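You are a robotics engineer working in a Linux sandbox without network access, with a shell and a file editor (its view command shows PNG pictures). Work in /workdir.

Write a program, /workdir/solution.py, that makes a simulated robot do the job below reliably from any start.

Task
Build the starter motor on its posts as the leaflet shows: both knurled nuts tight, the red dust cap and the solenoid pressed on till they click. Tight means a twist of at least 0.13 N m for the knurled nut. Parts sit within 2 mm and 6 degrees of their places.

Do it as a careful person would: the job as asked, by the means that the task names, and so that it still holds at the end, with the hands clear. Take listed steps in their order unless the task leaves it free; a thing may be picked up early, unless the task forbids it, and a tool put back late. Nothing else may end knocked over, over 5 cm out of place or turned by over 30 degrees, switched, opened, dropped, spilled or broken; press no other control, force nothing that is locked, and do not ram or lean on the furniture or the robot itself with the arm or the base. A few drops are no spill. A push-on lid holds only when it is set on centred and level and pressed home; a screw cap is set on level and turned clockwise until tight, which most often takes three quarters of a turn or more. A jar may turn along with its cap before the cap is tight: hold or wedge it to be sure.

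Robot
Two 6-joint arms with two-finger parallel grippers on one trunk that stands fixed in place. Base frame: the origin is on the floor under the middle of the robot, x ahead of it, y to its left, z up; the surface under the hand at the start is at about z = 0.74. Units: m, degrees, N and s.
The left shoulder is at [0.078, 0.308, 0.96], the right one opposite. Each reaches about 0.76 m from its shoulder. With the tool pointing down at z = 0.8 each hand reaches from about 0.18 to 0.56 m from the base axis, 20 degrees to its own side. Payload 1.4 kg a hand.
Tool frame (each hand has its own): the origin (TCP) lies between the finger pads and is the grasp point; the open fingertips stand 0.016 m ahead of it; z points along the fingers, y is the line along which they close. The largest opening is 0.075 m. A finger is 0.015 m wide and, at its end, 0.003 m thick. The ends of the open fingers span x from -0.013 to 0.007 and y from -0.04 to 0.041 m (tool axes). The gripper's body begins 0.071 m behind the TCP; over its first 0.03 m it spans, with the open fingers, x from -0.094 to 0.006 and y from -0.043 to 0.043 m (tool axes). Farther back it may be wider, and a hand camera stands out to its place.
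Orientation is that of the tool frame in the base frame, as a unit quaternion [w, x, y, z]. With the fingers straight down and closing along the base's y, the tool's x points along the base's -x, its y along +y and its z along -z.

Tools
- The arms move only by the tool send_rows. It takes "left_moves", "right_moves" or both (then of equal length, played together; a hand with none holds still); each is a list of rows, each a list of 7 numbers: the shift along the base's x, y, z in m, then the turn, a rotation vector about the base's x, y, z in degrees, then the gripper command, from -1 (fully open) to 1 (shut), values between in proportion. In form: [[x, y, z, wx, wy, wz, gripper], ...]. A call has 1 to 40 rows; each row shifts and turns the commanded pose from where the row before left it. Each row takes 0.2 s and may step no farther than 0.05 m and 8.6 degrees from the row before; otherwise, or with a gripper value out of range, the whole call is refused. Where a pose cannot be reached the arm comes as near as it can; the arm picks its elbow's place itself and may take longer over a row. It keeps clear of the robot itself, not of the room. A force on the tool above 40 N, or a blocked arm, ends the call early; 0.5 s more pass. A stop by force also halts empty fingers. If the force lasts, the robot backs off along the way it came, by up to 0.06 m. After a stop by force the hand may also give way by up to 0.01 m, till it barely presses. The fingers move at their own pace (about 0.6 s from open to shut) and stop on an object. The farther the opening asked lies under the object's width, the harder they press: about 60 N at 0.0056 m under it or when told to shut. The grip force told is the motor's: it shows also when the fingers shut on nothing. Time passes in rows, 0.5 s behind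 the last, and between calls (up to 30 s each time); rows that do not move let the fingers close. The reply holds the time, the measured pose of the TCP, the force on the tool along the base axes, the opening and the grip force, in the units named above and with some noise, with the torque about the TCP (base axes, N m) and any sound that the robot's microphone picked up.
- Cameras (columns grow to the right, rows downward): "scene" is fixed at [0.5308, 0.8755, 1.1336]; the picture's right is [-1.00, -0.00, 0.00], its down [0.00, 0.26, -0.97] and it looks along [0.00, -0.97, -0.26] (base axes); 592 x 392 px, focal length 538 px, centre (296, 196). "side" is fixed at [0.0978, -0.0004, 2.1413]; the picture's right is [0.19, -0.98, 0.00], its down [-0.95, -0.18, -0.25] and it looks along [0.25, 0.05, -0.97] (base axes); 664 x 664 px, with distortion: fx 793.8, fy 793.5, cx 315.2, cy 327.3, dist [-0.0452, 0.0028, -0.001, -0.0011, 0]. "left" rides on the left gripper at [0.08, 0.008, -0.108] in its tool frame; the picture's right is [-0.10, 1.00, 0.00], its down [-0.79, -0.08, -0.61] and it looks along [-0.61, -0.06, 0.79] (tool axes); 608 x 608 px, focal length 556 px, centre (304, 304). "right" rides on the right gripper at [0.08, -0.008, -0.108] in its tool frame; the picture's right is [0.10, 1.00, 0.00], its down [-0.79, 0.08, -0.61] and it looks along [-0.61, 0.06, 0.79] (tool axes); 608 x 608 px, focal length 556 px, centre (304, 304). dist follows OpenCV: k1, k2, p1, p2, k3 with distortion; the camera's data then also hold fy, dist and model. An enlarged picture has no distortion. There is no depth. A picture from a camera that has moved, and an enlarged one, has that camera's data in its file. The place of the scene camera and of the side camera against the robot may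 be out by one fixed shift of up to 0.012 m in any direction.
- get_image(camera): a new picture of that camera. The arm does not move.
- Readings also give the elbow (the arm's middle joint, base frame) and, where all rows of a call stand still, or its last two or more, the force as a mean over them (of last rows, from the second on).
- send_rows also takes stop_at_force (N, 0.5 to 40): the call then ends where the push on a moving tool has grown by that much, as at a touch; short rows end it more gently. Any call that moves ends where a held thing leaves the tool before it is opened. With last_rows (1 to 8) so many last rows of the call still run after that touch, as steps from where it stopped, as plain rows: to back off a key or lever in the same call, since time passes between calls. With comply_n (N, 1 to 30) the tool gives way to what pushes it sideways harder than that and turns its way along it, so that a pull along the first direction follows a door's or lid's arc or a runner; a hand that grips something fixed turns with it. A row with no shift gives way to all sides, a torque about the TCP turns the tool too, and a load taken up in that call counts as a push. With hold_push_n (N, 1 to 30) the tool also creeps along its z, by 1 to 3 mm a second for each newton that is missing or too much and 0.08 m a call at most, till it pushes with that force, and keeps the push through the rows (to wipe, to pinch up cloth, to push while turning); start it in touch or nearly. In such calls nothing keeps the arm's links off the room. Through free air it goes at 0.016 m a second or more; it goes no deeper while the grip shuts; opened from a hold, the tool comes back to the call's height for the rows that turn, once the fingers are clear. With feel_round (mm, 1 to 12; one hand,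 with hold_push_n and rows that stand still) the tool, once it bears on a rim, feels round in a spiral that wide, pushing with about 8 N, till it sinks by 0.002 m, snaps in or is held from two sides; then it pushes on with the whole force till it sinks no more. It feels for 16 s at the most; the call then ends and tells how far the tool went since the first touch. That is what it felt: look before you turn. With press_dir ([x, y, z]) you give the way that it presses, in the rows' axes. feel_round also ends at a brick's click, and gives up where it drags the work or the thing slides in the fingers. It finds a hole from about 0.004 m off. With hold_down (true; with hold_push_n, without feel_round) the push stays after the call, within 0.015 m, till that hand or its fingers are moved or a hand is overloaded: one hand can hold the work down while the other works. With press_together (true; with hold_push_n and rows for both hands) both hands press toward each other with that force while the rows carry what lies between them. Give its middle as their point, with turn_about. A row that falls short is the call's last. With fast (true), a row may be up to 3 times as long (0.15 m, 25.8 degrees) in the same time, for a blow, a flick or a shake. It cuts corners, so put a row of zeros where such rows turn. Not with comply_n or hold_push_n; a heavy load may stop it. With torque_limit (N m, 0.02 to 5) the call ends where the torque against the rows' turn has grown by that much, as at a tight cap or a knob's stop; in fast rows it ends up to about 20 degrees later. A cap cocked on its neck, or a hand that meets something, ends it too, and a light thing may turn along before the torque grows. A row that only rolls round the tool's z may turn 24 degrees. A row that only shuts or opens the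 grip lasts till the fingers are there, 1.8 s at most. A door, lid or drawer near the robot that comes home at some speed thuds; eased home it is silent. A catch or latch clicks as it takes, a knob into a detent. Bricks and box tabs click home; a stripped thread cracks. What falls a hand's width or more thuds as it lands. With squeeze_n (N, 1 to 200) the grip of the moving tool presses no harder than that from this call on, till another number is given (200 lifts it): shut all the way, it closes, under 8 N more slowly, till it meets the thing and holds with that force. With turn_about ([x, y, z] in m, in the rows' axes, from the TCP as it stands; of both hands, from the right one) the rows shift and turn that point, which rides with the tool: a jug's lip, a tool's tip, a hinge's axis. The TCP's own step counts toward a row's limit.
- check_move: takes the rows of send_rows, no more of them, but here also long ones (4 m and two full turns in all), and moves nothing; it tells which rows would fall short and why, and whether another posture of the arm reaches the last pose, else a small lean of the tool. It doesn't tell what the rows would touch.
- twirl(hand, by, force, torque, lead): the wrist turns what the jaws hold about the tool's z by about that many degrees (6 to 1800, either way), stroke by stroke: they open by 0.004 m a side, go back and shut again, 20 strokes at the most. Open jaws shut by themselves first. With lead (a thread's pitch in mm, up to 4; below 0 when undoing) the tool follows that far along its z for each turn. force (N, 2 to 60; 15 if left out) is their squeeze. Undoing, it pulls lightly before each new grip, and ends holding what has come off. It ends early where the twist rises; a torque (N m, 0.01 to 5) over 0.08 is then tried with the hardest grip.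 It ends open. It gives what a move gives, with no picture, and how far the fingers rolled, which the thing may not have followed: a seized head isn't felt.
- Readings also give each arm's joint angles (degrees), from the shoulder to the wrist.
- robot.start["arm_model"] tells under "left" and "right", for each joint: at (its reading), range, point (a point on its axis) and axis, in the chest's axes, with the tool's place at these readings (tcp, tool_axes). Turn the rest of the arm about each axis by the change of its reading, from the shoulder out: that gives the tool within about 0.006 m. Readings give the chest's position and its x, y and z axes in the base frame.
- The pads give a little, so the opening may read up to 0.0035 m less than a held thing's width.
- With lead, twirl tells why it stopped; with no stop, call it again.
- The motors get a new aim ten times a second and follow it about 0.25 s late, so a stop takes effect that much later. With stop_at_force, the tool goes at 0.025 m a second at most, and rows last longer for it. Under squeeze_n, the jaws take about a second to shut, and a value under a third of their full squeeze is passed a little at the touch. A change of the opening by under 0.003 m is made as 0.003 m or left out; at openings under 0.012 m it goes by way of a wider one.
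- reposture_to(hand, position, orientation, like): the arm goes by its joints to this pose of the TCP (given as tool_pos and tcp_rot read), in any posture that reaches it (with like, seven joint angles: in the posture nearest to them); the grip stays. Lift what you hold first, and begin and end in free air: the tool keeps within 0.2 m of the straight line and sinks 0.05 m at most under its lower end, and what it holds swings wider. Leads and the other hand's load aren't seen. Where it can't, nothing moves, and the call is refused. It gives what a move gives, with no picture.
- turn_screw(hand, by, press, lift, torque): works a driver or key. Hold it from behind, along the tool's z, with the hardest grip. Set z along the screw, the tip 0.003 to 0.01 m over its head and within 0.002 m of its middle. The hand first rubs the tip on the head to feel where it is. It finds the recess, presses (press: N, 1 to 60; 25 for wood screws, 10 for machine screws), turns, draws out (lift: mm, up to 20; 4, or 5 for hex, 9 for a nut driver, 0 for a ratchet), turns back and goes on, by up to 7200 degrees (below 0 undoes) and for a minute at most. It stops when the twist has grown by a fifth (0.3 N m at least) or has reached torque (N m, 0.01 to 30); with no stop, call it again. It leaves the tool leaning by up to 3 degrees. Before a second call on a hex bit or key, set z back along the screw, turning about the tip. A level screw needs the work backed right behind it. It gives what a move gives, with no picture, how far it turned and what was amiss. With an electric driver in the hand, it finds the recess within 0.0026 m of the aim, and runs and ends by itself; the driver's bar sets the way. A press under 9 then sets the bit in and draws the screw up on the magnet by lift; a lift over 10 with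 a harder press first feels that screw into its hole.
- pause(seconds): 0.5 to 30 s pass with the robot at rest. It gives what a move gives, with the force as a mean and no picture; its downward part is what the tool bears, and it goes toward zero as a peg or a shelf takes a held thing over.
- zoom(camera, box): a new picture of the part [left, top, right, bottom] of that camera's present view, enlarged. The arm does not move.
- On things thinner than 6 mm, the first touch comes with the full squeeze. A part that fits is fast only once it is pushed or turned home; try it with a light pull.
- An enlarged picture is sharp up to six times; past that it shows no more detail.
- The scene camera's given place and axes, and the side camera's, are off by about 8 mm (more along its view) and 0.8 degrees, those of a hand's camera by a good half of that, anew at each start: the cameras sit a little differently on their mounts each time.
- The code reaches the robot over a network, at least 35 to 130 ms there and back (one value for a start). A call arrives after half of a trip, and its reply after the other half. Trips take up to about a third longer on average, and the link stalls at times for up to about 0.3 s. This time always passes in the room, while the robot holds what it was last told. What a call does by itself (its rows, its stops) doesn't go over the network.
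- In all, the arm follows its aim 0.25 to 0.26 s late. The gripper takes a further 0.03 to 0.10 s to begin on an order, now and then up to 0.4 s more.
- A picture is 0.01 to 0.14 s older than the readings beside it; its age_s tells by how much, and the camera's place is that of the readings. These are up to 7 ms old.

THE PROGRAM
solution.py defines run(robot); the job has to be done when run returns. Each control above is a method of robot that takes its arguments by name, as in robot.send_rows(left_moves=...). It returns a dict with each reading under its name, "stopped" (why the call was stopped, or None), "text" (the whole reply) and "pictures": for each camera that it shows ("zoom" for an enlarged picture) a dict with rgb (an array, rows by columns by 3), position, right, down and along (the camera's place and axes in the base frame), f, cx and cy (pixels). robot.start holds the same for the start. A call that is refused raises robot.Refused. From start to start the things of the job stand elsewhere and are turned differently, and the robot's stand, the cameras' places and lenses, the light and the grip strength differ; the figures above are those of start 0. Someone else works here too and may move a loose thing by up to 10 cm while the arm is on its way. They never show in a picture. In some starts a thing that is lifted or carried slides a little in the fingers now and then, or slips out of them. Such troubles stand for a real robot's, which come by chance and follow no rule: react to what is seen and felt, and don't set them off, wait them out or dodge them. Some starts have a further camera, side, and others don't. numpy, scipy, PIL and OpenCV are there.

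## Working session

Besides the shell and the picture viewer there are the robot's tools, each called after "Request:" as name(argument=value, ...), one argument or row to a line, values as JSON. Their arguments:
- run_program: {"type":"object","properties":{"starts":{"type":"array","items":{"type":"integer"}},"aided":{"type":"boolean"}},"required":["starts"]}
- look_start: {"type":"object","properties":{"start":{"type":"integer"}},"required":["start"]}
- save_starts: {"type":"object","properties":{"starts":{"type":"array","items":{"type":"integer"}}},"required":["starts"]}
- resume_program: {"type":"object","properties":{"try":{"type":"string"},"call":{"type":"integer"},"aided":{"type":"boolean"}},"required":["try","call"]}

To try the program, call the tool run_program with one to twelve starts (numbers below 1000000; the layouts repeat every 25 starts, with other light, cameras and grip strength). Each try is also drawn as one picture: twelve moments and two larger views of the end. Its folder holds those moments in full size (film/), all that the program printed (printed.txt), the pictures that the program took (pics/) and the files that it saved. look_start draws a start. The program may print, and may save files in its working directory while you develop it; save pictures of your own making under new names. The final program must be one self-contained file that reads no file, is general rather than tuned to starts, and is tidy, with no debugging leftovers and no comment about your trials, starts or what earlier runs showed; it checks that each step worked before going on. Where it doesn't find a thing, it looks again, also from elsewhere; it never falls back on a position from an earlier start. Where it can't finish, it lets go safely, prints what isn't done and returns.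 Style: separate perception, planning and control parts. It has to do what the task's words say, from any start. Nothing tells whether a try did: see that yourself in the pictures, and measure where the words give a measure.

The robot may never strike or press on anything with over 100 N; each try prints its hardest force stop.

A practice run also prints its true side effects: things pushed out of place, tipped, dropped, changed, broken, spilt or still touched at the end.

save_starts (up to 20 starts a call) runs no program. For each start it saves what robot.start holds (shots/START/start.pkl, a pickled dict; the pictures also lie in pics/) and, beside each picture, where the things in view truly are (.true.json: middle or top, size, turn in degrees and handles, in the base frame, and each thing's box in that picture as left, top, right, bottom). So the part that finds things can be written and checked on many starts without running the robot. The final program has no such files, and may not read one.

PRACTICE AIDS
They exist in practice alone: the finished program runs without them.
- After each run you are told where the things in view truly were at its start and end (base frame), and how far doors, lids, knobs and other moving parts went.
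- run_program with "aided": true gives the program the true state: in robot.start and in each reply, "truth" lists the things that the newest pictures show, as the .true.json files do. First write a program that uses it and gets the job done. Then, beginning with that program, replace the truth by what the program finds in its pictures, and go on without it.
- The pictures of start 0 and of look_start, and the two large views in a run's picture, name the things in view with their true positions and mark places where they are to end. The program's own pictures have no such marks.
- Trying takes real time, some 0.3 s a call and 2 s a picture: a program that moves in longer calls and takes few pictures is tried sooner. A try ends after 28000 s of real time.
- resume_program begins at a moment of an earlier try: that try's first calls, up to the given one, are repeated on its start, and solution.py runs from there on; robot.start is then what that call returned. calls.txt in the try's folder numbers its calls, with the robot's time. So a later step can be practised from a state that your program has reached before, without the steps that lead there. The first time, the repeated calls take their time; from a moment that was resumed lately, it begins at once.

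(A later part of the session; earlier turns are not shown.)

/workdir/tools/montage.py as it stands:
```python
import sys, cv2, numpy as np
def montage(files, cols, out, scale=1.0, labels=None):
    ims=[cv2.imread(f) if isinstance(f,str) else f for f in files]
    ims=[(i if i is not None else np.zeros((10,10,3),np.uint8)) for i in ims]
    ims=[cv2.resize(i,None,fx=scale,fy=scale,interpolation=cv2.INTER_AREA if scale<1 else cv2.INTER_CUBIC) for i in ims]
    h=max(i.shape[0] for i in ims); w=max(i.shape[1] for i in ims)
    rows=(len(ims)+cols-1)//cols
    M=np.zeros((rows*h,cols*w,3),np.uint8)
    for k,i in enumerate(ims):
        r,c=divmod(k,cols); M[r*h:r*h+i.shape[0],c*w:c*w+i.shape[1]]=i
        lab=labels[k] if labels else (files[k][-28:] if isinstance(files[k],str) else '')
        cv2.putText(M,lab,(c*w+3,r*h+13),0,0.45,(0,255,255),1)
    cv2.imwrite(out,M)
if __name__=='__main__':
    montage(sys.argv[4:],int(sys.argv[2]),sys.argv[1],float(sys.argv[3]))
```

```bash
cd /workdir; cat src/j_arms.py src/k_sight.py
```

```text
from f_calibration import *
from i_routes import *

FRICTION = np.array([0.16, 0.48, 0.36, 0.25, 0.28, 0.22])
STIFFNESS = np.radians([75, 70, 75, 10.5, 10.5, 10.5])
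STEP_SCATTER = np.array([0.16, 0.10, 0.11, 0.10, 0.09, 0.08])
JOINT_SETS = np.array(list(itertools.product((False, True), repeat=6))[1:])
SHOULDER_JOINT = np.eye(6)[1]


def grip_value(opening):
    return float(np.clip(1 - 2 * opening / FULL_OPENING, -1, 1))


class Arm:
    """One arm: what it was told, what it reads, and what it holds.

    Each joint trails its aim by a bias and by its friction, on the side given by way. The orders sent lie beyond
    the aims by what the joints give under a force: the load's weight, less any push. lash tells on which side of its
    play the first joint lies. fix takes the calibrated tool pose to the true one as last seen near here."""

    def __init__(self, hand, reply):
        self.hand, self.grip, self.load = hand, -1.0, None
        self.q = joint_reading(reply, hand)
        self.aim, self.told, self.way = self.q.copy(), self.q.copy(), np.zeros(6)
        self.bias, self.friction = np.zeros(6), FRICTION.copy()
        self.lash, self.fix, self.push, self.astray = 0.0, np.eye(4), 0.0, False
        self.read(reply)

    def read(self, reply, passing=()):
        q = joint_reading(reply, self.hand)
        first = [self.q[0], *(p[0] for p in passing if abs(p[0] - q[0]) > 0.8), q[0]]
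        for change in np.diff(first):
            self.lash = float(np.clip(self.lash + change * (abs(change) > 0.04) / USUAL_PLAY, -1, 1))
        self.q, self.width = q, reply[self.hand + "_width"]

    def hold(self, load):
        self.load, self.push, self.bias = load, 0.0, self.bias * (self.weight < 0.3)

    @property
    def weight(self):
        return self.load.kind.grams * 9.81e-3 if self.load else 0.0

    @property
    def posture(self):
        return Posture(self.hand, self.q, self.lash)

    @property
    def strain(self):
        """By how many degrees each joint is held back from its aim, beyond what is usual."""
        return self.aim - self.q - self.bias - self.way * self.friction

    def learn_trail(self, before):
        """Learns from how the joints have come to rest after a move through free air."""
        surprise = np.clip(self.strain, -0.8, 0.8) * (np.abs(self.q - before) > 0.15)
        self.bias = np.clip(self.bias + 0.3 * surprise, -1.5, 1.5)
        self.friction = np.clip(self.friction + 0.17 * surprise * self.way, 0.5 * FRICTION, 2.2 * FRICTION)

    def give(self, q, force):
        """By how many degrees the joints give way to a force on the middle of what the hand holds."""
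        point = apply(arm_chain(self.hand, q)[0], self.load.middle if self.load else EZ * 0.012)
        return np.degrees(force @ jacobian(self.hand, q, point)[:3]) / STIFFNESS

    def order_for(self, aim):
        return aim + self.give(aim, EZ * (self.weight - self.push))

    def slack_aim(self):
        """An aim that urges the joints on less, so that a jolt leaves the arm where it is."""
        way, self.way = self.way, np.zeros(6)
        return self.aim - way * 0.7 * FRICTION

    def aims_along(self, joints):
        """Aims that take the joints through some angles. Joints that needn't move keep their aims."""
        aim, anchor, aims = self.aim.copy(), self.q.copy(), []
        for q in joints:
            moved = np.abs(q - anchor) > 0.1
            self.way[moved], anchor[moved] = np.sign(q - anchor)[moved], q[moved]
            aim[moved] = (q + self.bias + self.way * self.friction)[moved]
            aims.append(aim.copy())
        return aims

    def aim_after(self, step):
        """The aim for a small step of some joints. A joint that goes on the same way is always urged further."""
        way = np.sign(step)
        change = self.q + step + self.bias + way * self.friction - self.aim
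        change = way * np.maximum(way * change, np.maximum(0.6 * np.abs(step), 0.12))
        self.way = np.where(step != 0, way, self.way)
        return self.aim + change


class Rig:
    """Moves the arms, in true coordinates."""

    def __init__(self, robot, calibration):
        self.robot, self.calibration, self.reply = robot, calibration, robot.start
        self.arms = {hand: Arm(hand, robot.start) for hand in HANDS}

    def tool(self, hand):
        arm = self.arms[hand]
        return arm.fix @ self.calibration.tool(arm.posture)

    def joints(self, hand):
        return self.arms[hand].q + self.calibration.offsets(hand)

    def bodies(self, hand):
        """A hand as shapes, with what it holds."""
        arm, tool = self.arms[hand], self.tool(hand)
        held = [(arm.load.kind.shape, tool @ arm.load.T)] if arm.load else []
        return gripper_bodies(tool, arm.width) + held

    def take_reply(self, reply, aims=None):
        self.reply = reply
        for hand, arm in self.arms.items():
            arm.read(reply, (aims or {}).get(hand, ()))

    def rebase(self, hand):
        arm = self.arms[hand]
        arm.told, arm.way, arm.push, arm.astray = arm.q.copy(), np.zeros(6), 0.0, True
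        arm.aim = arm.q - arm.give(arm.q, EZ * arm.weight)

    def resync(self, hand):
        """Gives an arm in free air its order anew, whole, after a move that fell short left that order in doubt."""
        arm = self.arms[hand]
        arm.aim, arm.way = arm.q.copy(), np.zeros(6)
        order = arm.order_for(arm.aim)
        tool = arm_chain(hand, order)[0]
        try:
            self.take_reply(self.robot.reposture_to(hand=hand, position=tool[:3, 3].tolist(), like=np.insert(order, 2, 0).tolist(),
                                                    orientation=np.roll(Rotation.from_matrix(tool[:3, :3]).as_quat(), 1).tolist()))
            arm.told, arm.bias, arm.astray = order, np.zeros(6), False
        except self.robot.Refused as refusal:
            log("refused:", refusal)

    def play(self, aims, pace=1.0, rest=0, free=False, grip=None, **options):
        """Takes the arms through their lists of aims together. Tells whether they got to the end.

        rest is the number of still rows after the move, and grip their grip; free says that nothing is touched."""
        before = {hand: self.arms[hand].q for hand in aims}
        rows = {}
        for hand, corners in aims.items():
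            arm = self.arms[hand]
            tools, orders = [arm_chain(hand, arm.told)[0]], [arm.order_for(aim) for aim in corners]
            for a, b in zip([arm.told, *orders], orders):
                tools += joint_steps(hand, a, b, 0.048 * pace, 8.4 * pace)[1]
            rows[hand] = [[*(b[:3, 3] - a[:3, 3]).tolist(), *np.degrees(rotvec(b[:3, :3] @ a[:3, :3].T)).tolist(), arm.grip]
                          for a, b in zip(tools, tools[1:])]
            arm.aim, arm.told = corners[-1], orders[-1]
        count = max(map(len, rows.values())) + rest
        for hand in rows:
            self.arms[hand].grip = self.arms[hand].grip if grip is None else grip
            rows[hand] += [[0.0] * 6 + [self.arms[hand].grip]] * (count - len(rows[hand]))
        for first in range(0, count, 40):
            reply = self.robot.send_rows(**{hand + "_moves": rows[hand][first:first + 40] for hand in rows}, **options)
            trouble = reply["stopped"] or ("out of reach" in reply["text"] and "a pose was out of reach")
            if trouble or first + 40 >= count:
                self.take_reply(reply, aims)
            if trouble:
                log("stopped:", trouble)
                for hand in aims:
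                    self.rebase(hand)
                return False
        for hand in aims if free else ():
            self.arms[hand].learn_trail(before[hand])
        return True

    def travel(self, paths, pace=1.0):
        """Follows paths of true joint angles through free air."""
        for hand in paths:
            self.arms[hand].fix = np.eye(4)
            if self.arms[hand].astray:
                self.resync(hand)
        return self.play({hand: self.arms[hand].aims_along(np.array(path) - self.calibration.offsets(hand))
                          for hand, path in paths.items()}, pace, rest=2, free=True)

    def motor_angles(self, hand, tools):
        """The readings at which the tool is at some true poses."""
        arm = self.arms[hand]
        joints = solve_joints(hand, inv(arm.fix) @ np.array(tools))[0]
        lash = np.clip(arm.lash + (joints[-1, 0] - self.joints(hand)[0]) / USUAL_PLAY, -1, 1)
        return np.clip(joints - self.calibration.offsets(hand, lash), JOINT_LOW - 1, JOINT_HIGH + 1)

    def follow(self, hand, tools, **options):
        return self.play({hand: self.arms[hand].aims_along(self.motor_angles(hand, tools))}, **options)

    def go_straight(self, hand, goal, stride=0.02, **options):
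        """Moves the tool along a line, by a stride a row."""
        start = self.tool(hand)
        distance, angle = gap(start, goal)
        shares = np.linspace(0, 1, int(max(distance / stride, angle / 6)) + 2)[1:]
        return self.follow(hand, [blend(start, goal, s) for s in shares], **options)

    def step_joints(self, hand, step, **options):
        return self.play({hand: [self.arms[hand].aim_after(step)]}, **options)

    def miss(self, hand, goal, point, tolerances):
        """How far a point of the tool is from where a goal pose has it, and the tool's turn, in tolerances."""
        tool = self.tool(hand)
        return motion_between(tool, goal, apply(tool, point)) / in_metres(tolerances)

    def is_within(self, hand, goal, point, tolerances):
        x, y, z, *turns = self.miss(hand, goal, point, tolerances)
        return max(math.hypot(x, y), abs(z), np.linalg.norm(turns)) < 1

    def settle(self, hand, goal, point, tolerances, tries=5):
        """Brings the tool to a pose within tolerances (mm and degrees, base axes), moving as few joints as it can."""
        for _ in range(tries):
            if self.is_within(hand, goal, point, tolerances):
                return True
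            arm = self.arms[hand]
            rates = jacobian(hand, self.joints(hand), apply(self.calibration.tool(arm.posture), point))
            step = surest_step(rates / in_metres(tolerances)[:, None], self.miss(hand, goal, point, tolerances), arm.way)
            self.step_joints(hand, step, rest=1 + int(np.abs(step).max() > 0.6), free=True)
        return self.is_within(hand, goal, point, tolerances)

    def let_go(self, hand, opening):
        arm = self.arms[hand]
        arm.hold(None)
        arm.grip = grip_value(opening)
        self.play({hand: [arm.slack_aim()]}, rest=1)

    def shut(self, hand, squeeze):
        self.play({hand: [self.arms[hand].slack_aim()]}, rest=1, grip=1.0, squeeze_n=squeeze)


def in_metres(tolerances):
    return np.r_[np.array(tolerances[:3]) * MM, np.radians(tolerances[3:])]


def surest_step(rates, miss, way):
    """The step of the joints that is likeliest to end near the goal, given how each joint that moves will scatter."""
    options = []
    for joints in JOINT_SETS:
        used, step = rates[:, joints], np.zeros(6)
        step[joints] = np.linalg.solve(used.T @ used + 0.3 * np.eye(joints.sum()), used.T @ miss)
        scatter = rates * joints * (STEP_SCATTER + 0.04 * (step * way <= 0) + 0.04 * np.abs(step))
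        spread, left = scatter @ scatter.T + 0.25 * np.eye(6), miss - rates @ step
        if np.abs(step[joints]).min() > 0.06 or joints.all():
            options.append((left @ np.linalg.solve(spread, left) + np.linalg.slogdet(spread)[1], step))
    return min(options, key=lambda option: option[0])[1]


def log(*words):
    print(*words, flush=True)
from j_arms import *

RECORD = None


def other(hand):
    return HANDS[1 - HANDS.index(hand)]


class Sight:
    """Takes pictures with the hands' cameras and measures in them."""

    def __init__(self, robot, rig, calibration):
        self.robot, self.rig, self.calibration = robot, rig, calibration
        self.lenses = {hand: view_of(robot.start["pictures"][hand]) for hand in HANDS}
        self.world = None

    def would_show(self, hand, tool, width, thing):
        """The share of a loose part that a hand's camera would see from a pose."""
        lens = self.lenses[hand]
        view = View(lens.rgb, lens.f, lens.centre, tool @ self.calibration.mount(hand))
        points = apply(thing.T, thing.kind.shape.skin[::len(thing.kind.shape.skin) // 60 + 1])
        occluders = self.world.bodies(without=thing) + gripper_bodies(tool, width)
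        return (view.shows(view.project(points), 25) & ~hidden(view.eye, points, occluders)).mean()

    def picture(self, hand, around=None, radius=0.0):
        """A view from a hand's camera, enlarged to a radius round a point where that gains much."""
        camera = self.calibration.camera(self.rig.arms[hand].posture)
        lens, picture = self.lenses[hand], None
        if around is not None:
            whole = View(lens.rgb, lens.f, lens.centre, camera)
            half = max(radius / whole.pixel_size(around), lens.size.min() / 8)
            if half < 0.36 * lens.size.min():
                middle = np.clip(whole.project(around), half, lens.size - half)
                picture = self.robot.zoom(camera=hand, box=np.r_[middle - half, middle + half].tolist())["pictures"]["zoom"]
        if picture is None:
            picture = self.robot.get_image(camera=hand)["pictures"][hand]
        view = view_of(picture, self.calibration.camera(self.rig.arms[hand].posture))
        view.posture = self.rig.arms[hand].posture
        view.doubt_point = view.eye + view.camera[:3, 2] * 0.15 if around is None else around
        view.doubt = self.calibration.doubt(view.posture, view.doubt_point)
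        return view

    def hands(self, view, without_load=False):
        """The hands as far as they can hide things in a view."""
        bodies = []
        for hand in HANDS:
            bodies += self.rig.bodies(hand)[:3 if without_load else 4]
            if hand != view.posture.hand:
                bodies.append((CAMERA_BODY, self.rig.tool(hand)))
        return bodies

    def learn_fingers(self, hand, picture):
        camera = self.calibration.mount(hand)
        spread = math.sqrt(self.calibration.covariance.diagonal()[13 * HANDS.index(hand) + 7:][:3].max())
        fit = fit_fingers(view_of(picture, camera), self.rig.arms[hand].width, 1 + 2.5 * spread)
        return fit.score > 0.7 and self.calibration.learn_mount(hand, camera, fit)

    def search_housing(self, view, reach):
        """Finds the housing in a view though it may be far from where it is expected."""
        bench, occluders, starts = self.calibration.bench(), self.hands(view), []
        middle = apply(bench, HOUSING.middle)
        for roll, scale in itertools.product((-5, -2.5, 0, 2.5, 5), (0.9, 0.95, 1, 1.05, 1.1)):
            T = shifted(turned_about(bench, turn(middle - view.eye, roll), middle), (middle - view.eye) * (scale - 1))
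            merit, shift = slide_search(HOUSING, T, view, reach, occluders, grain=1.5, most=200)
            starts.append((merit, swung(T, view, shift, apply(T, HOUSING.middle))))
        starts.sort(key=lambda start: -start[0])
        fit = max((fit_pose(HOUSING, T, [view], stiffness(30, 6), occluders, slack=5) for _, T in starts[:3]),
                  key=lambda fit: fit.score)
        return fit_pose(HOUSING, fit.T, [view], stiffness(30, 6), occluders, slack=1, most=1200)

    def learn_housing(self, view, reach):
        """Calibrates with a view of the bare housing. Tells whether it showed the housing well."""
        doubt, view.doubt = view.doubt, np.zeros((6, 6))
        fit = self.search_housing(view, reach)
        view.doubt = doubt
        log("housing", view.posture.hand, round(fit.score, 2), fit.count)
        return fit.score > 0.55 and fit.count > 250 and self.calibration.learn_bench(view.posture, view, fit)

    def anchor(self, view):
        """Corrects a view's pose, and with it its hand's, by where it shows the motor. Tells whether it could."""
        world, shape, arm = self.world, self.world.motor_shape(), self.rig.arms[view.posture.hand]
        doubt, view.doubt = view.doubt, np.zeros((6, 6))
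        pivot = apply(inv(world.bench), view.doubt_point)
        occluders = self.hands(view) + [thing.body for thing in world.loose] + world.fixtures
        occluders += [(thing.kind.shape, world.bench @ thing.T) for thing in world.built if thing.kind in LOOSELY_SEATED]
        expected = inv(arm.fix) @ world.bench
        _, shift = slide_search(shape, expected, view, 5, occluders, grain=0.5, most=400)
        start = swung(expected, view, shift, view.doubt_point)
        fit = fit_pose(shape, start, [view], np.linalg.inv(4 * doubt), occluders, 1.5, pivot, world.bench, most=1200)
        view.anchored = fit.score > 0.45 and fit.count > 80
        view.doubt = fit.covariance(view.doubt_point) if view.anchored else doubt
        if view.anchored:
            arm.fix = world.bench @ inv(fit.T)
        view.camera = arm.fix @ view.camera
        view.anchor_fit = fit
        return view.anchored

    def measure_load(self, hand, views, spread=1.0):
        """Measures how a part lies in the hand. spread scales how much it may have moved since it was last seen."""
        load, tool = self.rig.arms[hand].load, self.rig.tool(hand)
        shape, expected = load.kind.shape, tool @ load.T
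        occluders = self.hands(views[0], without_load=True) + self.world.motor()
        prior = stiffness(np.array([2, 0.7, 2]) * spread, np.array([1.5, 4, 2.5]) * spread, tool[:3, :3])
        pivot = apply(inv(expected), apply(tool, EZ * 10 * MM))
        fit = fit_pose(shape, expected, views, prior, occluders, 2.5 * spread, pivot, most=900)
        return fit

    def measure_seated(self, kind, seat, views):
        """Measures a part that should be on its seat but may have stuck above it, or have turned."""
        occluders = self.hands(views[0]) + self.world.motor()
        prior = stiffness((1, 1, 2), (2.5, 2.5, 8))
        starts = [shifted(seat, EZ * up * MM) for up in (0, 3, 6, 10)]
        starts += [seat @ pose(turn(EZ, a)) for a in range(-45, 61, 15) if a and kind in (CARRIER, BRUSH_PLATE)]
        fits = [fit_pose(kind.shape, start, views, prior, occluders, 1.5) for start in starts]
        return max(fits, key=lambda fit: fit.score - 8 * abs(fit.T[2, 3] - seat[2, 3]))

    def measure_built(self, thing, views):
        """Measures anew a part of the motor that has play, where the views show it."""
        occluders = self.hands(views[0]) + self.world.motor(without=thing)
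        prior = stiffness(0.3, (0.3, 0.3, 4) if thing.kind is CARRIER else (1.5, 1.5, 4))
        fit = fit_pose(thing.kind.shape, self.world.bench @ thing.T, views, prior, occluders, 1.2, EZ * 10 * MM, most=900)
        if fit.score > 0.45 and fit.count > 40:
            thing.T = inv(self.world.bench) @ fit.T
        return fit

    def measure_thing(self, thing, view, reach):
        """Measures a loose part that may be off by reach (mm), as it lies on the ground."""
        shape = thing.kind.shape
        occluders = self.hands(view) + self.world.bodies(without=thing)
        _, shift = slide_search(shape, thing.T, view, reach, occluders, grain=0.5, most=300)
        start = swung(thing.T, view, shift, thing.middle)
        prior = stiffness((4, 4, 0.7), (3, 3, 6))
        return fit_pose(shape, start, [view], prior, occluders, 2.5, expected=thing.T, most=900)
```

```bash
cd /workdir; cat src/l_job.py dev/devjob.py
```

```text
from k_sight import *

PARKED = {hand: pose(leaning_tool(10 * SIDE[hand], 10), (0.3, 0.42 * SIDE[hand], 1.04)) for hand in HANDS}


class Stuck(Exception):
    """Something that was tried did not work out."""


def blue_board(view):
    """The middle of the board as a fixed camera shows it."""
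    xs, ys = np.meshgrid(np.arange(0.1, 0.8, 0.004), np.arange(-0.45, 0.5, 0.004), indexing="ij")
    pixels = view.project(np.dstack([xs, ys, 0 * xs + 0.752])).astype(np.float32)
    top = cv2.remap(view.rgb, pixels[..., 0], pixels[..., 1], cv2.INTER_LINEAR).astype(float) + 10
    blue = ((top[..., 2] / top[..., 0] > 1.25) & (top[..., 1] > 55)).astype(np.float32)
    cover = cv2.GaussianBlur(cv2.blur(blue, (137, 75), borderType=cv2.BORDER_CONSTANT), (0, 0), 3)
    k = np.unravel_index(cover.argmax(), cover.shape)
    return np.array([xs[k], ys[k], 0.752])


def housing_from_afar(view, near):
    starts = []
    for yaw in range(0, 360, 10):
        T = pose(turn(EZ, yaw), near)
        merit, shift = slide_search(HOUSING, T, view, 70, grain=1.5, most=200)
        starts.append((merit, slid(T, view, shift, apply(T, HOUSING.middle))))
    starts.sort(key=lambda start: -start[0])
    return max((fit_pose(HOUSING, T, [view], stiffness(40, (1, 1, 8)), slack=5) for _, T in starts[:4]),
               key=lambda fit: fit.score)


class Insertion:
    """Takes a held part down onto its seat, watched by both hands' cameras. Heights are in mm above the board."""

    def __init__(self, job, transfer, step):
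        self.job, self.rig, self.sight, self.world = job, job.rig, job.sight, job.world
        self.step, self.hand, self.give = step, transfer.hand, transfer.give
        self.arm, self.gate = self.rig.arms[self.hand], step.gates[0]
        self.planned = transfer.target.tools[self.give.index]
        self.last = step.seat[2] + self.give.lift / MM
        self.watchers, self.spread = [self.hand], 1.0

    @property
    def seat(self):
        """The seat, right under the middle of the tight spot that is next."""
        drift = self.world.drift(self.step, self.gate.height + self.gate.lead)
        return shifted(self.world.bench @ seat_pose(self.step), drift * self.gate.on_base)

    def tool_at(self, height):
        """The tool pose that has the part's foot at a height, turned about its axis as near as it can be to the plan."""
        load = self.arm.load
        tools = self.seat @ spins(np.arange(0, 360, load.kind.period or 2)) @ inv(load.T)
        tool = tools[np.einsum("nij,ij->n", tools[:, :3, :3], self.planned[:3, :3]).argmax()]
        return raised(tool, EZ * (height - self.step.seat[2]) * MM)

    def offset(self, lead=0):
        """Where a point on the part's axis is: its miss across, and the height of the foot."""
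        point = apply(inv(self.seat) @ self.rig.tool(self.hand) @ self.arm.load.T, EZ * lead * MM) / MM
        return point + EZ * (self.step.seat[2] - lead)

    @property
    def height(self):
        return self.offset()[2]

    def point(self, height):
        return self.seat[:3, 3] + EZ * (height - self.step.seat[2]) * MM

    def views(self, height):
        views = [self.sight.picture(hand, self.point(height), 0.07) for hand in self.watchers]
        for view in views:
            self.sight.anchor(view)
        return views

    def look(self, height):
        """Measures the part against the motor."""
        views, load = self.views(height), self.arm.load
        fit = self.sight.measure_load(self.hand, views, self.spread)
        tool = self.rig.tool(self.hand)
        if self.step.base:
            base = self.world.built_part(self.step.base)
            seen = self.sight.measure_built(base, views)
            self.job.note("base", fit=seen, at=np.r_[base.T[:3, 3] / MM, np.degrees(rotvec(base.T[:3, :3]))])
        self.job.note("load", views, [(load.kind.shape, fit.seen_at), (self.world.motor_shape(), [self.world.bench] * 2)], fit=fit,
                      anchors=np.array([v.anchor_fit.score for v in views]), moved=motion_between(tool @ load.T, fit.T, fit.T[:3, 3]),
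                      sd=np.sqrt(fit.covariance(fit.T[:3, 3]).diagonal()))
        if fit.score > 0.35:
            load.T, self.spread = inv(tool) @ fit.T, 0.5

    def align(self, above, aside):
        """Brings the part to a height over the next tight spot, so placed that the shoulder alone will swing it in."""
        height, lead, play, _ = self.gate
        rig, hand, dropped = self.rig, self.hand, self.last > height + 1
        if self.height > above + 10:
            rig.go_straight(hand, self.tool_at(above + 5), 0.008, rest=2, free=True)
        across = max((0.45 if dropped else 0.55) * play, 0.35)
        tolerances = across, across, min(above - height - 1, 1.6), 2.0, 2.0, 1.5 if self.step.kind.period else 10
        for attempt in range(4 if dropped else 3):
            self.look(height + lead)
            sink = jacobian(hand, rig.joints(hand), self.point(height + lead))[:3, 1]
            goal = raised(self.tool_at(above), (sink / sink[2] * [1, 1, 0] * (above - height) * (not dropped) + aside) * MM)
            point = apply(self.arm.load.T, EZ * lead * MM)
            self.job.note("miss", miss=rig.miss(hand, goal, point, tolerances) * in_metres(tolerances), foot=self.offset(lead))
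            if rig.is_within(hand, goal, point, np.multiply(tolerances, 1.25 + 0.15 * attempt)):
                break
            done = rig.settle(hand, goal, point, tolerances, 7 if dropped else 5)
            self.job.note("settled", done=done, foot=self.offset(lead))

    def swing_down(self, depth, strain=0.7):
        """Lowers the part with the shoulder alone, until it is at a depth or bears on something."""
        rig, arm = self.rig, self.arm
        for _ in range(5):
            sink = jacobian(self.hand, rig.joints(self.hand), self.point(self.height))[2, 1]
            if self.height < depth + 1 or (arm.way[1] > 0 and arm.strain[1] > strain):
                break
            rig.step_joints(self.hand, SHOULDER_JOINT * min(self.height - depth, 6) * MM / -sink, rest=1)
            self.job.note("swing", foot=self.offset(), strain=arm.strain)
        return self.height < depth + 1.4

    def wiggle(self, push, radius):
        """Bears down lightly and circles about the seat's axis."""
        self.arm.push, centre = push, self.tool_at(self.height)
        circle = [raised(centre, heading(a) * radius * MM * min(a / 270, 1, (900 - a) / 180)) for a in range(45, 901, 45)]
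        self.rig.follow(self.hand, circle, rest=1)
        self.arm.push = 0.0
        self.job.note("wiggle", foot=self.offset(), strain=self.arm.strain)

    def enter(self, gate, depth):
        """Takes the part through a tight spot, feeling round for it where it does not go in at once."""
        self.gate = gate
        above = max(np.clip(self.height, gate.height + 2, gate.height + 3), self.last)
        for attempt, aside in enumerate((0 * EX, 0 * EX, EY, -EY, -EX, EX)):
            self.align(above, aside * gate.play)
            if self.last > gate.height + 1 or self.goes_in(depth, attempt):
                return
            self.rig.go_straight(self.hand, self.tool_at(above + 1), 0.004, rest=1)
            self.spread = 1.0
        raise Stuck("the part does not go in")

    def goes_in(self, depth, attempt):
        if not self.swing_down(depth):
            self.wiggle(min(1.5 + attempt, 4), min(2 + 0.7 * attempt, 4))
        return self.height < depth + 1.4

    def lower(self, depth):
        """Lets the part down where it is guided."""
        enough = depth + (2.5 if self.give.lift else 1.0)
        if self.height > enough + 3:
            self.rig.go_straight(self.hand, self.tool_at(depth), 0.005, rest=1)
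            self.job.note("down", foot=self.offset(), strain=self.arm.strain)
        for push in (1.5, 3):
            if self.height > enough and not self.swing_down(enough - 1.5):
                self.wiggle(push, 1.5)

    def run(self):
        job, rig, hand, step = self.job, self.rig, self.hand, self.step
        first = step.gates[0][0]
        job.go_to(hand, raised(self.tool_at(first + 12), self.give.carry))
        job.note("above", grams=job.weigh(hand))
        rig.go_straight(hand, self.tool_at(first + 12), 0.012, rest=2, free=True)
        if job.observe(hand, step, self.seat, first):
            self.watchers.append(other(hand))
        for gate, floor in zip(step.gates, [gate.height + 2 for gate in step.gates[1:]] + [self.last]):
            if self.height > gate.height - 1 and self.last < gate.height + 4:
                self.enter(gate, max(gate.height - 3.5, floor, self.last))
        if self.last < step.gates[-1].height - 2.5:
            self.lower(self.last)
        rig.let_go(hand, self.give.opening)
        rig.go_straight(hand, raised(rig.tool(hand), self.give.way), 0.012)
        views = self.views(step.seat[2] + step.kind.height / MM)
        fit = self.sight.measure_seated(step.kind, self.world.seat(step), views)
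        job.note("after", views, [(step.kind.shape, fit.seen_at), (self.world.motor_shape(), [self.world.bench] * 2)], fit=fit,
                 moved=motion_between(self.seat, fit.T, self.seat[:3, 3]))
        T = fit.T if step.kind in LOOSELY_SEATED and fit.score > 0.45 else self.world.seat(step)
        self.world.built.append(Thing(step.kind, inv(self.world.bench) @ T))


class PlanetInsertion(Insertion):
    """A planet is taken down until it has caught its pin, or as far as the ring's rim lets the fingers go."""

    def __init__(self, job, transfer, step):
        super().__init__(job, transfer, step)
        self.rim, self.pin = (gate.height for gate in step.gates)
        self.last = self.pin - 2

    def goes_in(self, depth, attempt):
        if self.swing_down(depth, strain=0.45):
            return True
        tips = apply(inv(self.arm.load.T), gripper_points(np.array([self.arm.width]))[0])[:, 2].min() / MM
        self.job.note("tips", tips=tips)
        if self.gate.height > self.pin or self.rim - tips < self.pin - 1.2:
            return False
        self.look(self.pin)
        return math.hypot(*self.offset()[:2]) < 0.55 + 0.1 * attempt


class Job:
    def __init__(self, robot):
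        self.robot = robot
        self.calibration = Calibration(robot.start)
        self.rig = Rig(robot, self.calibration)
        self.sight = Sight(robot, self.rig, self.calibration)
        self.world = self.sight.world = World(self.calibration.bench())

    def note(self, *args, **options):
        pass

    def traveller(self, hand, opening=None):
        arm = self.rig.arms[hand]
        widths = sorted((arm.width, arm.width if opening is None else opening))
        return Traveller(self.world, hand, widths, arm.load and (arm.load.kind.shape, arm.load.T),
                         arm_balls(other(hand), self.rig.joints(other(hand))))

    def park(self, hand):
        if gap(self.rig.tool(hand), PARKED[hand])[0] > 0.03:
            self.go(hand, solve_joints(hand, PARKED[hand])[0][0], make_room=False)

    def go(self, hand, joints, opening=None, make_room=True):
        """Takes an arm through free air to some joint angles, parking the other if that is in the way."""
        traveller = self.traveller(hand, opening)
        crowded = make_room and traveller.arm_gap(joints) < ARM_MARGIN + 30 * MM
        path = None if crowded else traveller.path(self.rig.joints(hand), joints)
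        if path is None and make_room:
            self.park(other(hand))
            path = self.traveller(hand, opening).path(self.rig.joints(hand), joints)
        if path is None:
            raise Stuck("no clear way")
        if opening is not None:
            self.rig.arms[hand].grip = grip_value(opening)
        if not self.rig.travel({hand: path[0]}, path[1]):
            raise Stuck("the arm was stopped on its way")

    def go_to(self, hand, tool, opening=None):
        self.go(hand, solve_joints(hand, tool)[0][0], opening)

    def look_from(self, hand, points, distances, preference, occluders=()):
        """Takes a hand's camera to where it sees some points. Tells whether there is such a place."""
        choices = looking_tools(self.calibration.mount(hand), distances)
        joints = best_viewpoint(self.traveller(hand, FULL_OPENING), choices, points, occluders, preference, self.rig.joints(hand))
        if joints is None:
            return False
        self.go(hand, joints, FULL_OPENING, make_room=False)
        return True

    def calibrate(self):
        scene = view_of(self.robot.start["pictures"]["scene"])
        board = blue_board(scene)
        self.calibration.guess_bench(housing_from_afar(scene, board).T)
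        self.world.bench, self.world.board = self.calibration.bench(), board[:2]
        self.world.fixtures = [(Shape([box(-300, 450, -500, 500, 100, 130, "black")]), self.world.bench)]
        for hand in HANDS:
            log("fingers", hand, self.sight.learn_fingers(hand, self.robot.start["pictures"][hand]))
        reach = 80
        for hand in HANDS:
            self.park(other(hand))
            for azimuth, elevation in ((-10, 55), (-60, 70), (-35, 40)):
                wanted = heading(azimuth * SIDE[hand]) * math.cos(math.radians(elevation)) - EZ * math.sin(math.radians(elevation))
                self.look_from(hand, apply(self.world.bench, [[0, -0.015, 0.07]]), (0.3, 0.34),
                               lambda lines: np.linalg.norm(lines - wanted * 0.3, axis=1) * 15)
                view = self.sight.picture(hand)
                if self.sight.learn_housing(view, reach):
                    reach = 30
                self.sight.learn_fingers(hand, dict(rgb=view.rgb, f=view.f, cx=view.centre[0], cy=view.centre[1]))
                self.world.bench = self.calibration.bench()
        self.world.fixtures = []
        log(self.calibration.state.round(2))

    def locate(self, hand, thing):
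        """Measures a loose part from where a hand's camera is."""
        view = self.sight.picture(hand, thing.middle, thing.kind.shape.radius + 15 * MM)
        fit = self.sight.measure_thing(thing, view, 10)
        self.note("locate", [view], [(thing.kind.shape, fit.seen_at)], fit=fit, moved=motion_between(thing.T, fit.T, thing.middle))
        if fit.score < 0.4:
            raise Stuck("the part is not where it was")
        thing.T, self.rig.arms[hand].fix = fit.T, fit.T @ inv(fit.seen_at[0])

    def inspect(self, hand, thing):
        points = apply(thing.T, thing.kind.shape.skin[::len(thing.kind.shape.skin) // 20 + 1])
        if not self.look_from(hand, points, (0.18, 0.23, 0.3), lambda lines: 4 * np.linalg.norm(lines, axis=1)
                              + np.abs(lines[:, 2] / np.linalg.norm(lines, axis=1) + 0.75), self.world.bodies(without=thing)):
            raise Stuck("the part can't be seen")
        self.locate(hand, thing)

    def pick(self, transfer):
        rig, hand, thing, take = self.rig, transfer.hand, transfer.source.thing, transfer.take
        grips, arm = transfer.source.grips, rig.arms[hand]
        grip = grips.tools[take.index]
        nearer = [raised(thing.T @ grip, unit(take.way) * d) for d in np.arange(min(np.linalg.norm(take.way), 0.05), 0.012, -0.005)]
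        shares = [self.sight.would_show(hand, tool, take.opening, thing) for tool in nearer]
        if max(shares) < 0.5:
            self.inspect(hand, thing)
        self.go_to(hand, raised(thing.T @ grip, take.way), take.opening)
        if max(shares) >= 0.5:
            lookout = next(tool for tool, share in zip(nearer, shares) if share > max(shares) - 0.1)
            if gap(lookout, rig.tool(hand))[0] > 8 * MM:
                rig.go_straight(hand, lookout, 0.02, rest=1, free=True)
            self.locate(hand, thing)
        goal = thing.T @ grip
        rig.go_straight(hand, raised(goal, unit(take.way) * 4 * MM), 0.015, rest=2, free=True)
        if grips.shallow[take.index]:
            self.feel_ground(hand, goal, thing.middle - EZ * thing.kind.height / 2)
        rig.settle(hand, goal, EZ * 13 * MM, (1.0, 1.0, 0.4, 3, 3, 4) if grips.shallow[take.index] else (1.3, 1.3, 1.0, 2, 2, 3), 7)
        self.note("at grip", miss=motion_between(rig.tool(hand), goal, goal[:3, 3]))
        rig.shut(hand, thing.kind.squeeze)
        self.note("shut", width=arm.width, miss=motion_between(rig.tool(hand), goal, goal[:3, 3]))
        if abs(arm.width - grips.width[take.index] + 1.2 * MM) > 3.5 * MM:
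            rig.let_go(hand, take.opening)
            rig.go_straight(hand, raised(goal, take.way))
            raise Stuck("the grip missed")
        held = inv(rig.tool(hand)) @ thing.T
        held = shifted(held, EY * (inv(grip) - held)[1, 3])
        if thing.kind.flips and transfer.target.step and (transfer.target.tools[transfer.give.index] @ held)[2, 2] < 0:
            held = held @ pose(turn(EX, 180), EZ * thing.kind.height)
        arm.hold(Thing(thing.kind, held))
        self.world.loose.remove(thing)
        lifted = raised(rig.tool(hand), EZ * transfer.source.headroom())
        rig.go_straight(hand, lifted, 0.008)
        self.note("lifted", miss=motion_between(rig.tool(hand), lifted, lifted[:3, 3]), grams=self.weigh(hand))
        rig.go_straight(hand, raised(lifted, take.carry), 0.015)
        self.note("out", grams=self.weigh(hand))

    def feel_ground(self, hand, goal, spot):
        """Sets the open fingertips lightly on the ground round a spot, to learn how high the hand truly is."""
        rig, arm = self.rig, self.rig.arms[hand]

        def over_ground(tool):
            return apply(tool, gripper_points(np.array([arm.width]))[0])[:, 2].min() - spot[2]

        sink = jacobian(hand, rig.joints(hand), spot)[2, 1]
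        rig.go_straight(hand, raised(goal, -EZ * (over_ground(goal) + 3 * MM)), 0.006, rest=1)
        for _ in range(4):
            before = over_ground(rig.tool(hand))
            rig.step_joints(hand, SHOULDER_JOINT * 3 * MM / -sink, rest=1)
            error = over_ground(rig.tool(hand))
            self.note("touch", before=before / MM, error=error / MM, strain=arm.strain)
            if before - error < 0.7 * MM and arm.strain[1] > 0.25:
                break
        sight = spot - apply(rig.tool(hand), self.calibration.mount(hand)[:3, 3])
        arm.fix = shifted(arm.fix, sight / -sight[2] * np.clip(error + 0.2 * MM, -3.5 * MM, 3.5 * MM))
        rig.go_straight(hand, goal, 0.006, rest=2, free=True)

    def weigh(self, hand):
        arm = self.rig.arms[hand]
        give = arm.give(arm.q, EZ)
        return round((arm.weight + give @ (arm.strain + arm.bias) / (give @ give + 1e-9)) / 9.81e-3)

    def observe(self, hand, step, seat, height):
        """Brings the other hand's camera to where it sees the seat from the side."""
        tool = self.rig.tool(hand)
        point = shifted(seat, EZ * (height - step.seat[2]) * MM)[:3, 3]
        girth = step.kind.shape.girth
        points = point + np.array([heading(a) * girth + EZ * z for a in range(0, 360, 45) for z in (0.003, step.kind.height / 2)])
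        own = unit(point - apply(tool, self.calibration.mount(hand)[:3, 3]))

        def preference(lines):
            length = np.linalg.norm(lines, axis=1)
            return 1.5 * (lines @ own / length) ** 2 + 1.5 * np.abs(lines[:, 2] / length + 0.55) + 4 * length

        return self.look_from(other(hand), points, (0.22, 0.26, 0.31, 0.37), preference, self.rig.bodies(hand)[:3] + [(CAMERA_BODY, tool)])

    def insert(self, transfer, step):
        (PlanetInsertion if step.kind is PLANET else Insertion)(self, transfer, step).run()

    def set_down(self, transfer):
        rig, hand, give, site = self.rig, transfer.hand, transfer.give, transfer.target
        arm = rig.arms[hand]
        goal = site.tools[give.index]
        self.go_to(hand, raised(goal, EZ * site.headroom() + give.carry))
        rig.go_straight(hand, raised(goal, EZ * site.headroom()), 0.012)
        rig.go_straight(hand, raised(goal, EZ * 5 * MM), 0.012)
        rig.go_straight(hand, raised(goal, EZ * -2 * MM), 0.004)
        self.world.loose.append(Thing(arm.load.kind, site.T))
        rig.let_go(hand, give.opening)
        rig.go_straight(hand, raised(rig.tool(hand), give.way), 0.015)

    def build(self, step):
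        for _ in range(5):
            things = [thing for thing in self.world.loose if thing.kind is step.kind]
            transfers = [next_transfer(self.world, thing, step, self.world.seat(step)) for thing in things]
            if not any(transfers):
                raise Stuck("no way to grip")
            transfer = min(filter(None, transfers), key=lambda transfer: transfer.cost + 10 * (transfer.target.step is None))
            tool = transfer.target.tools[transfer.give.index]
            log("==", step.kind.name, transfer.hand, "cost %.1f" % transfer.cost, "tilt %.0f" % math.degrees(math.atan2(-tool[2, 0], -tool[2, 2])),
                "lift", transfer.give.lift, "direct" if transfer.target.step else "stage", "t", self.rig.reply["t"])
            self.pick(transfer)
            if transfer.target.step:
                return self.insert(transfer, step)
            self.set_down(transfer)
"""The job with notes and overlay pictures, for practice runs."""
import sys,os,time,pickle,traceback
for p in ('src','dev','tools'): sys.path.insert(0,'/workdir/'+p)
from l_job import *
import j_arms,k_sight,l_job
from montage import montage
np.set_printoptions(precision=2,suppress=True,linewidth=200)
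LOG=open('notes.txt','w')
def devlog(*w): print(*w,file=LOG,flush=True)
for m in list(sys.modules.values()):
    if getattr(m,'__file__','') and '/workdir/src/' in (m.__file__ or '') and hasattr(m,'log'): m.log=devlog
def draw(v,items,occ):
    im=(255*(v.rgb[:,:,::-1]/255.)**.75).astype(np.uint8).copy()
    for (sh,T),col in zip(items,((0,255,0),(255,0,255),(0,255,255))):
        P=seen_edges(sh,T,v,occ+[b for b in items if b[0] is not sh],most=1500)[0]
        for u in v.project(apply(T,P)): cv2.circle(im,(int((u[0]-.5)*16),int((u[1]-.5)*16)),10,col,-1,cv2.LINE_AA,4)
    return im
class DevJob(Job):
    count=0
    def note(self,tag,views=(),shapes=(),**kw):
        self.count+=1; out=[]
        for k,x in kw.items():
            if k=='fit': out.append('score %s n %s'%(x.scores,x.counts.astype(int)))
            elif k in('moved','miss','sd'): out.append('%s %s'%(k,np.r_[x[:3]/MM,np.degrees(x[3:])]))
            else: out.append('%s %s'%(k,x))
        devlog('%3d %.1f'%(self.count,self.rig.reply['t']),tag,*out)
        if views:
            os.makedirs('n',exist_ok=True)
            ims=[draw(v,[(sh,Ts[i]) for sh,Ts in shapes],self.sight.hands(v,True)) for i,v in enumerate(views)]
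            cv2.imwrite('n/%03d_%s.jpg'%(self.count,tag.replace(' ','_')),np.hstack(ims),[1,92])
BYNAME={k.name:k for k in KINDS}; BYNAME['starter armature']=ARMATURE
def from_truth(job,truth):
    for t in truth:
        k=BYNAME.get(t['name'])
        if k is None: continue
        R=turn(EZ,t['yaw']+(90 if k in(BRACKET,CARRIER) else 0)); job.world.loose.append(Thing(k,pose(R,np.array(t['centre'])-R@k.shape.middle)))
    if abs(truth[0]['centre'][0]-.624)<.002:
        w=job.world; w.fixtures=[(k.shape,w.bench@pose(None,p)) for k,p in zip(HOLDERS,((.1305,-.0802,0),(.122,.1188,0)))]
        w.loose+=[Thing(CAP,pose(None,(.279,.04,.7395))),Thing(SOLENOID,resting_pose(SOLENOID,np.array([.635,-.19,.7395]),'lying',180))]
import copyreg
def kind_named(n): return BYNAME[n]
copyreg.pickle(Kind,lambda k:(kind_named,(k.name,)))
def dump(job,name,**more):
    w=job.world; sh=w._shape; w._shape=(-1,None)
    pickle.dump(dict(world=w,arms=job.rig.arms,cal=job.calibration.__dict__,lenses=job.sight.lenses,reply={k:v for k,v in job.rig.reply.items() if k!='pictures'},count=job.count,**more),open(name,'wb')); w._shape=sh
def restore(name,robot=None):
    d=pickle.load(open(name,'rb')); job=DevJob.__new__(DevJob); job.robot=robot; job.count=d['count']
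    job.calibration=Calibration.__new__(Calibration); job.calibration.__dict__=d['cal']
    job.rig=Rig.__new__(Rig); job.rig.__dict__.update(robot=robot,calibration=job.calibration,reply=d['reply'],arms=d['arms'])
    job.world=d['world']; job.sight=Sight.__new__(Sight); job.sight.__dict__.update(robot=robot,rig=job.rig,calibration=job.calibration,lenses=d['lenses'],world=job.world)
    for sh,_ in job.world.fixtures: sh._patches=None
    for a in job.rig.arms.values(): a.__dict__.setdefault('astray',False)
    job.saved=d; return job
class Counting:
    """wraps the robot, counts calls"""
    def __init__(s,robot,n=0): s._r=robot; s.start=robot.start; s.Refused=robot.Refused; s.n=n; s.real=0; s.log=[]; s.job=None
    def __getattr__(s,k):
        f=getattr(s._r,k)
        def g(**kw):
            t=time.time(); r=f(**kw); s.n+=1; s.real+=time.time()-t; s.last=r
            s.log.append(dict(n=s.n,real=time.time()-t,call=k,kw=kw,reply={a:b for a,b in r.items() if a not in('pictures','truth')},postures=s.job and {h:a.posture for h,a in s.job.rig.arms.items()},aims=s.job and {h:(a.aim.copy(),a.way.copy()) for h,a in s.job.rig.arms.items()}))
            return r
        return g
def drive(robot,state,first,last):
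    """state: None (from the start) or a run folder whose s{first}.pkl is restored"""
    t0=time.time(); robot=Counting(robot)
    if state: job=restore(f'/workdir/runs/{state}/s{first}.pkl',robot); robot.n=job.saved['call']
    else: job=DevJob(robot)
    robot.job=job
    try:
        if not state: job.calibrate(); from_truth(job,robot.start['truth'])
        for i in range(first,last+1):
            dump(job,f's{i}.pkl',call=robot.n); devlog('STEP',i,'call',robot.n,'real %.0f in calls %.0f'%(time.time()-t0,robot.real))
            if i<last: job.build(STEPS[i])
    except Exception:
        devlog(traceback.format_exc()); dump(job,'crash.pkl',call=robot.n)
    pickle.dump(robot.log,open('log.pkl','wb'))
import glob,json
def views_of_run(run,cal):
    """all hand-camera pictures of a run (not resumed) with poses by a calibration"""
    d='/workdir/runs/'+run; L=pickle.load(open(d+'/log.pkl','rb')); files=[f for f in sorted(glob.glob(d+'/pics/*.png')) if '/000_' not in f]; out=[]; last=None
    for e in L:
        if e['call'] in('get_image','zoom'):
            f=files.pop(0); j=json.load(open(f[:-4]+'.json')); h=e['kw']['camera']
            if h not in HANDS: continue
            p=e.get('postures',{}).get(h) or Posture(h,joint_reading(last,h),0)
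            v=View(cv2.imread(f)[:,:,::-1].copy(),j['f'],(j['cx'],j['cy']),cal.camera(p)); v.posture=p; v.width=last[h+'_width']; v.file=f; out.append(v)
        elif 'left_width' in e['reply']: last=e['reply']
    return out
```

View /workdir/runs/027_start12/n/252_locate.jpg

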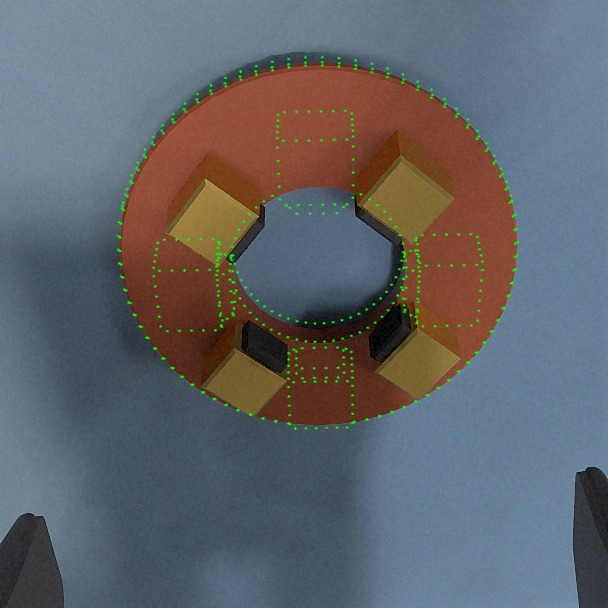

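```bash
cd /workdir; tail -30 runs/027_start12/notes.txt; grep -n STEP runs/027_start12/notes.txt runs/023_start12/notes.txt; cat tools/last.sh; cat tools/sub.py; ls shots/12 shots/12/pics
```

```text
239 568.3 load score [0.81 0.77] n [359 203] anchors [0.8  0.77] moved [ 0.21 -0.12 -0.1  -0.03 -0.11  0.04] sd [0.15 0.17 0.15 0.14 0.12 1.01]
240 568.3 miss miss [ 2.46 -0.23 -1.06 -0.31 -0.47  0.03] foot [-1.69 -0.31 80.06]
241 574.3 settled done False foot [ 0.07  0.14 79.32]
242 574.3 base score [0.34 0.  ] n [106   0] at [-0.66 -0.12 61.57 -1.81  0.14 -0.29]
243 574.3 load score [0.8  0.78] n [356 196] anchors [0.82 0.74] moved [ 0.22 -0.12 -0.2   0.03  0.05  0.03] sd [0.15 0.17 0.15 0.14 0.13 1.01]
244 574.3 miss miss [ 1.02 -0.84  0.71 -0.85  0.15  1.7 ] foot [-0.25  0.28 78.29]
245 579.6 settled done False foot [ 0.11 -0.05 78.36]
246 579.6 base score [0.37 0.  ] n [106   0] at [-0.66 -0.12 61.57 -1.81  0.14 -0.29]
247 579.6 load score [0.8  0.79] n [354 191] anchors [0.82 0.73] moved [-0.02  0.06  0.07  0.03 -0.03 -0.04] sd [0.15 0.17 0.15 0.14 0.13 1.01]
248 579.6 miss miss [ 0.81 -0.4   0.36 -0.71  0.22  1.46] foot [-0.05 -0.17 78.64]
249 581.0 swing foot [-1.15  0.47 73.14] strain [-0.16  0.1  -0.34 -0.55  0.06 -0.17]
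250 582.4 down foot [-0.48  0.33 62.69] strain [-0.03 -0.18  0.12 -0.19  0.12  0.23]
251 585.0 after score [0.78 0.86] n [353 327] moved [-0.42 -0.14 -0.15 -0.08  0.02 -1.4 ]
STEP 10 call 432 real 522 in calls 488
== brush plate left cost 1.7 tilt 10 lift 0.0 direct t 585.0
252 590.5 locate score [0.4] n [497] moved [-4.64  0.3  -0.53  0.75  0.02 -4.79]
Traceback (most recent call last):
  File "/workdir/dev/devjob.py", line 74, in drive
    if i<last: job.build(STEPS[i])
               ~~~~~~~~~^^^^^^^^^^
  File "/workdir/src/l_job.py", line 385, in build
    self.pick(transfer)
    ~~~~~~~~~^^^^^^^^^^
  File "/workdir/src/l_job.py", line 296, in pick
    self.locate(hand, thing)
    ~~~~~~~~~~~^^^^^^^^^^^^^
  File "/workdir/src/l_job.py", line 273, in locate
    raise Stuck("the part is not where it was")
l_job.Stuck: the part is not where it was

runs/027_start12/notes.txt:1:STEP 4 call 143 real 0 in calls 0
runs/027_start12/notes.txt:28:STEP 5 call 181 real 66 in calls 60
runs/027_start12/notes.txt:74:STEP 6 call 251 real 174 in calls 161
runs/027_start12/notes.txt:127:STEP 7 call 332 real 296 in calls 276
runs/027_start12/notes.txt:142:STEP 8 call 356 real 335 in calls 312
runs/027_start12/notes.txt:158:STEP 9 call 379 real 397 in calls 367
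runs/027_start12/notes.txt:196:STEP 10 call 432 real 522 in calls 488
runs/027_start12/notes.txt:201:    if i<last: job.build(STEPS[i])
runs/023_start12/notes.txt:11:STEP 0 call 14 real 20 in calls 16
runs/023_start12/notes.txt:28:STEP 1 call 40 real 76 in calls 67
runs/023_start12/notes.txt:50:STEP 2 call 80 real 153 in calls 134
runs/023_start12/notes.txt:69:STEP 3 call 111 real 222 in calls 199
runs/023_start12/notes.txt:90:STEP 4 call 143 real 276 in calls 245
runs/023_start12/notes.txt:140:STEP 5 call 220 real 568 in calls 532
runs/023_start12/notes.txt:176:STEP 6 call 268 real 714 in calls 673
runs/023_start12/notes.txt:208:STEP 7 call 320 real 794 in calls 744
runs/023_start12/notes.txt:257:    if i<last: job.build(STEPS[i])
#!/bin/bash
d=$(ls -d /workdir/runs/* | sort | tail -${2:-1} | head -1); echo $d; sed -n '/^STEP/,$p' $d/notes.txt | sed 's/  */ /g; s/\[ /[/g; s/np.float64//g' | cut -c1-${1:-190}
def sub(f,a,b):
    f='/workdir/'+f if '/' in f else '/workdir/src/'+[x for x in __import__('os').listdir('/workdir/src') if x.startswith(f+'_')][0]
    s=open(f).read(); assert s.count(a)==1,(f,s.count(a),a); open(f,'w').write(s.replace(a,b))
def between(f,a,z,b):
    f='/workdir/'+f if '/' in f else '/workdir/src/'+[x for x in __import__('os').listdir('/workdir/src') if x.startswith(f+'_')][0]
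    s=open(f).read(); assert s.count(a)==1,(f,s.count(a),a); i=s.index(a); j=s.index(z,i+1) if z else len(s); open(f,'w').write(s[:i]+b+s[j:])
shots/12:
pics
start.pkl

shots/12/pics:
000_left.json
000_left.png
000_left.true.json
000_right.json
000_right.png
000_right.true.json
000_scene.json
000_scene.png
000_scene.true.json
000_side.json
000_side.png
000_side.true.json
```

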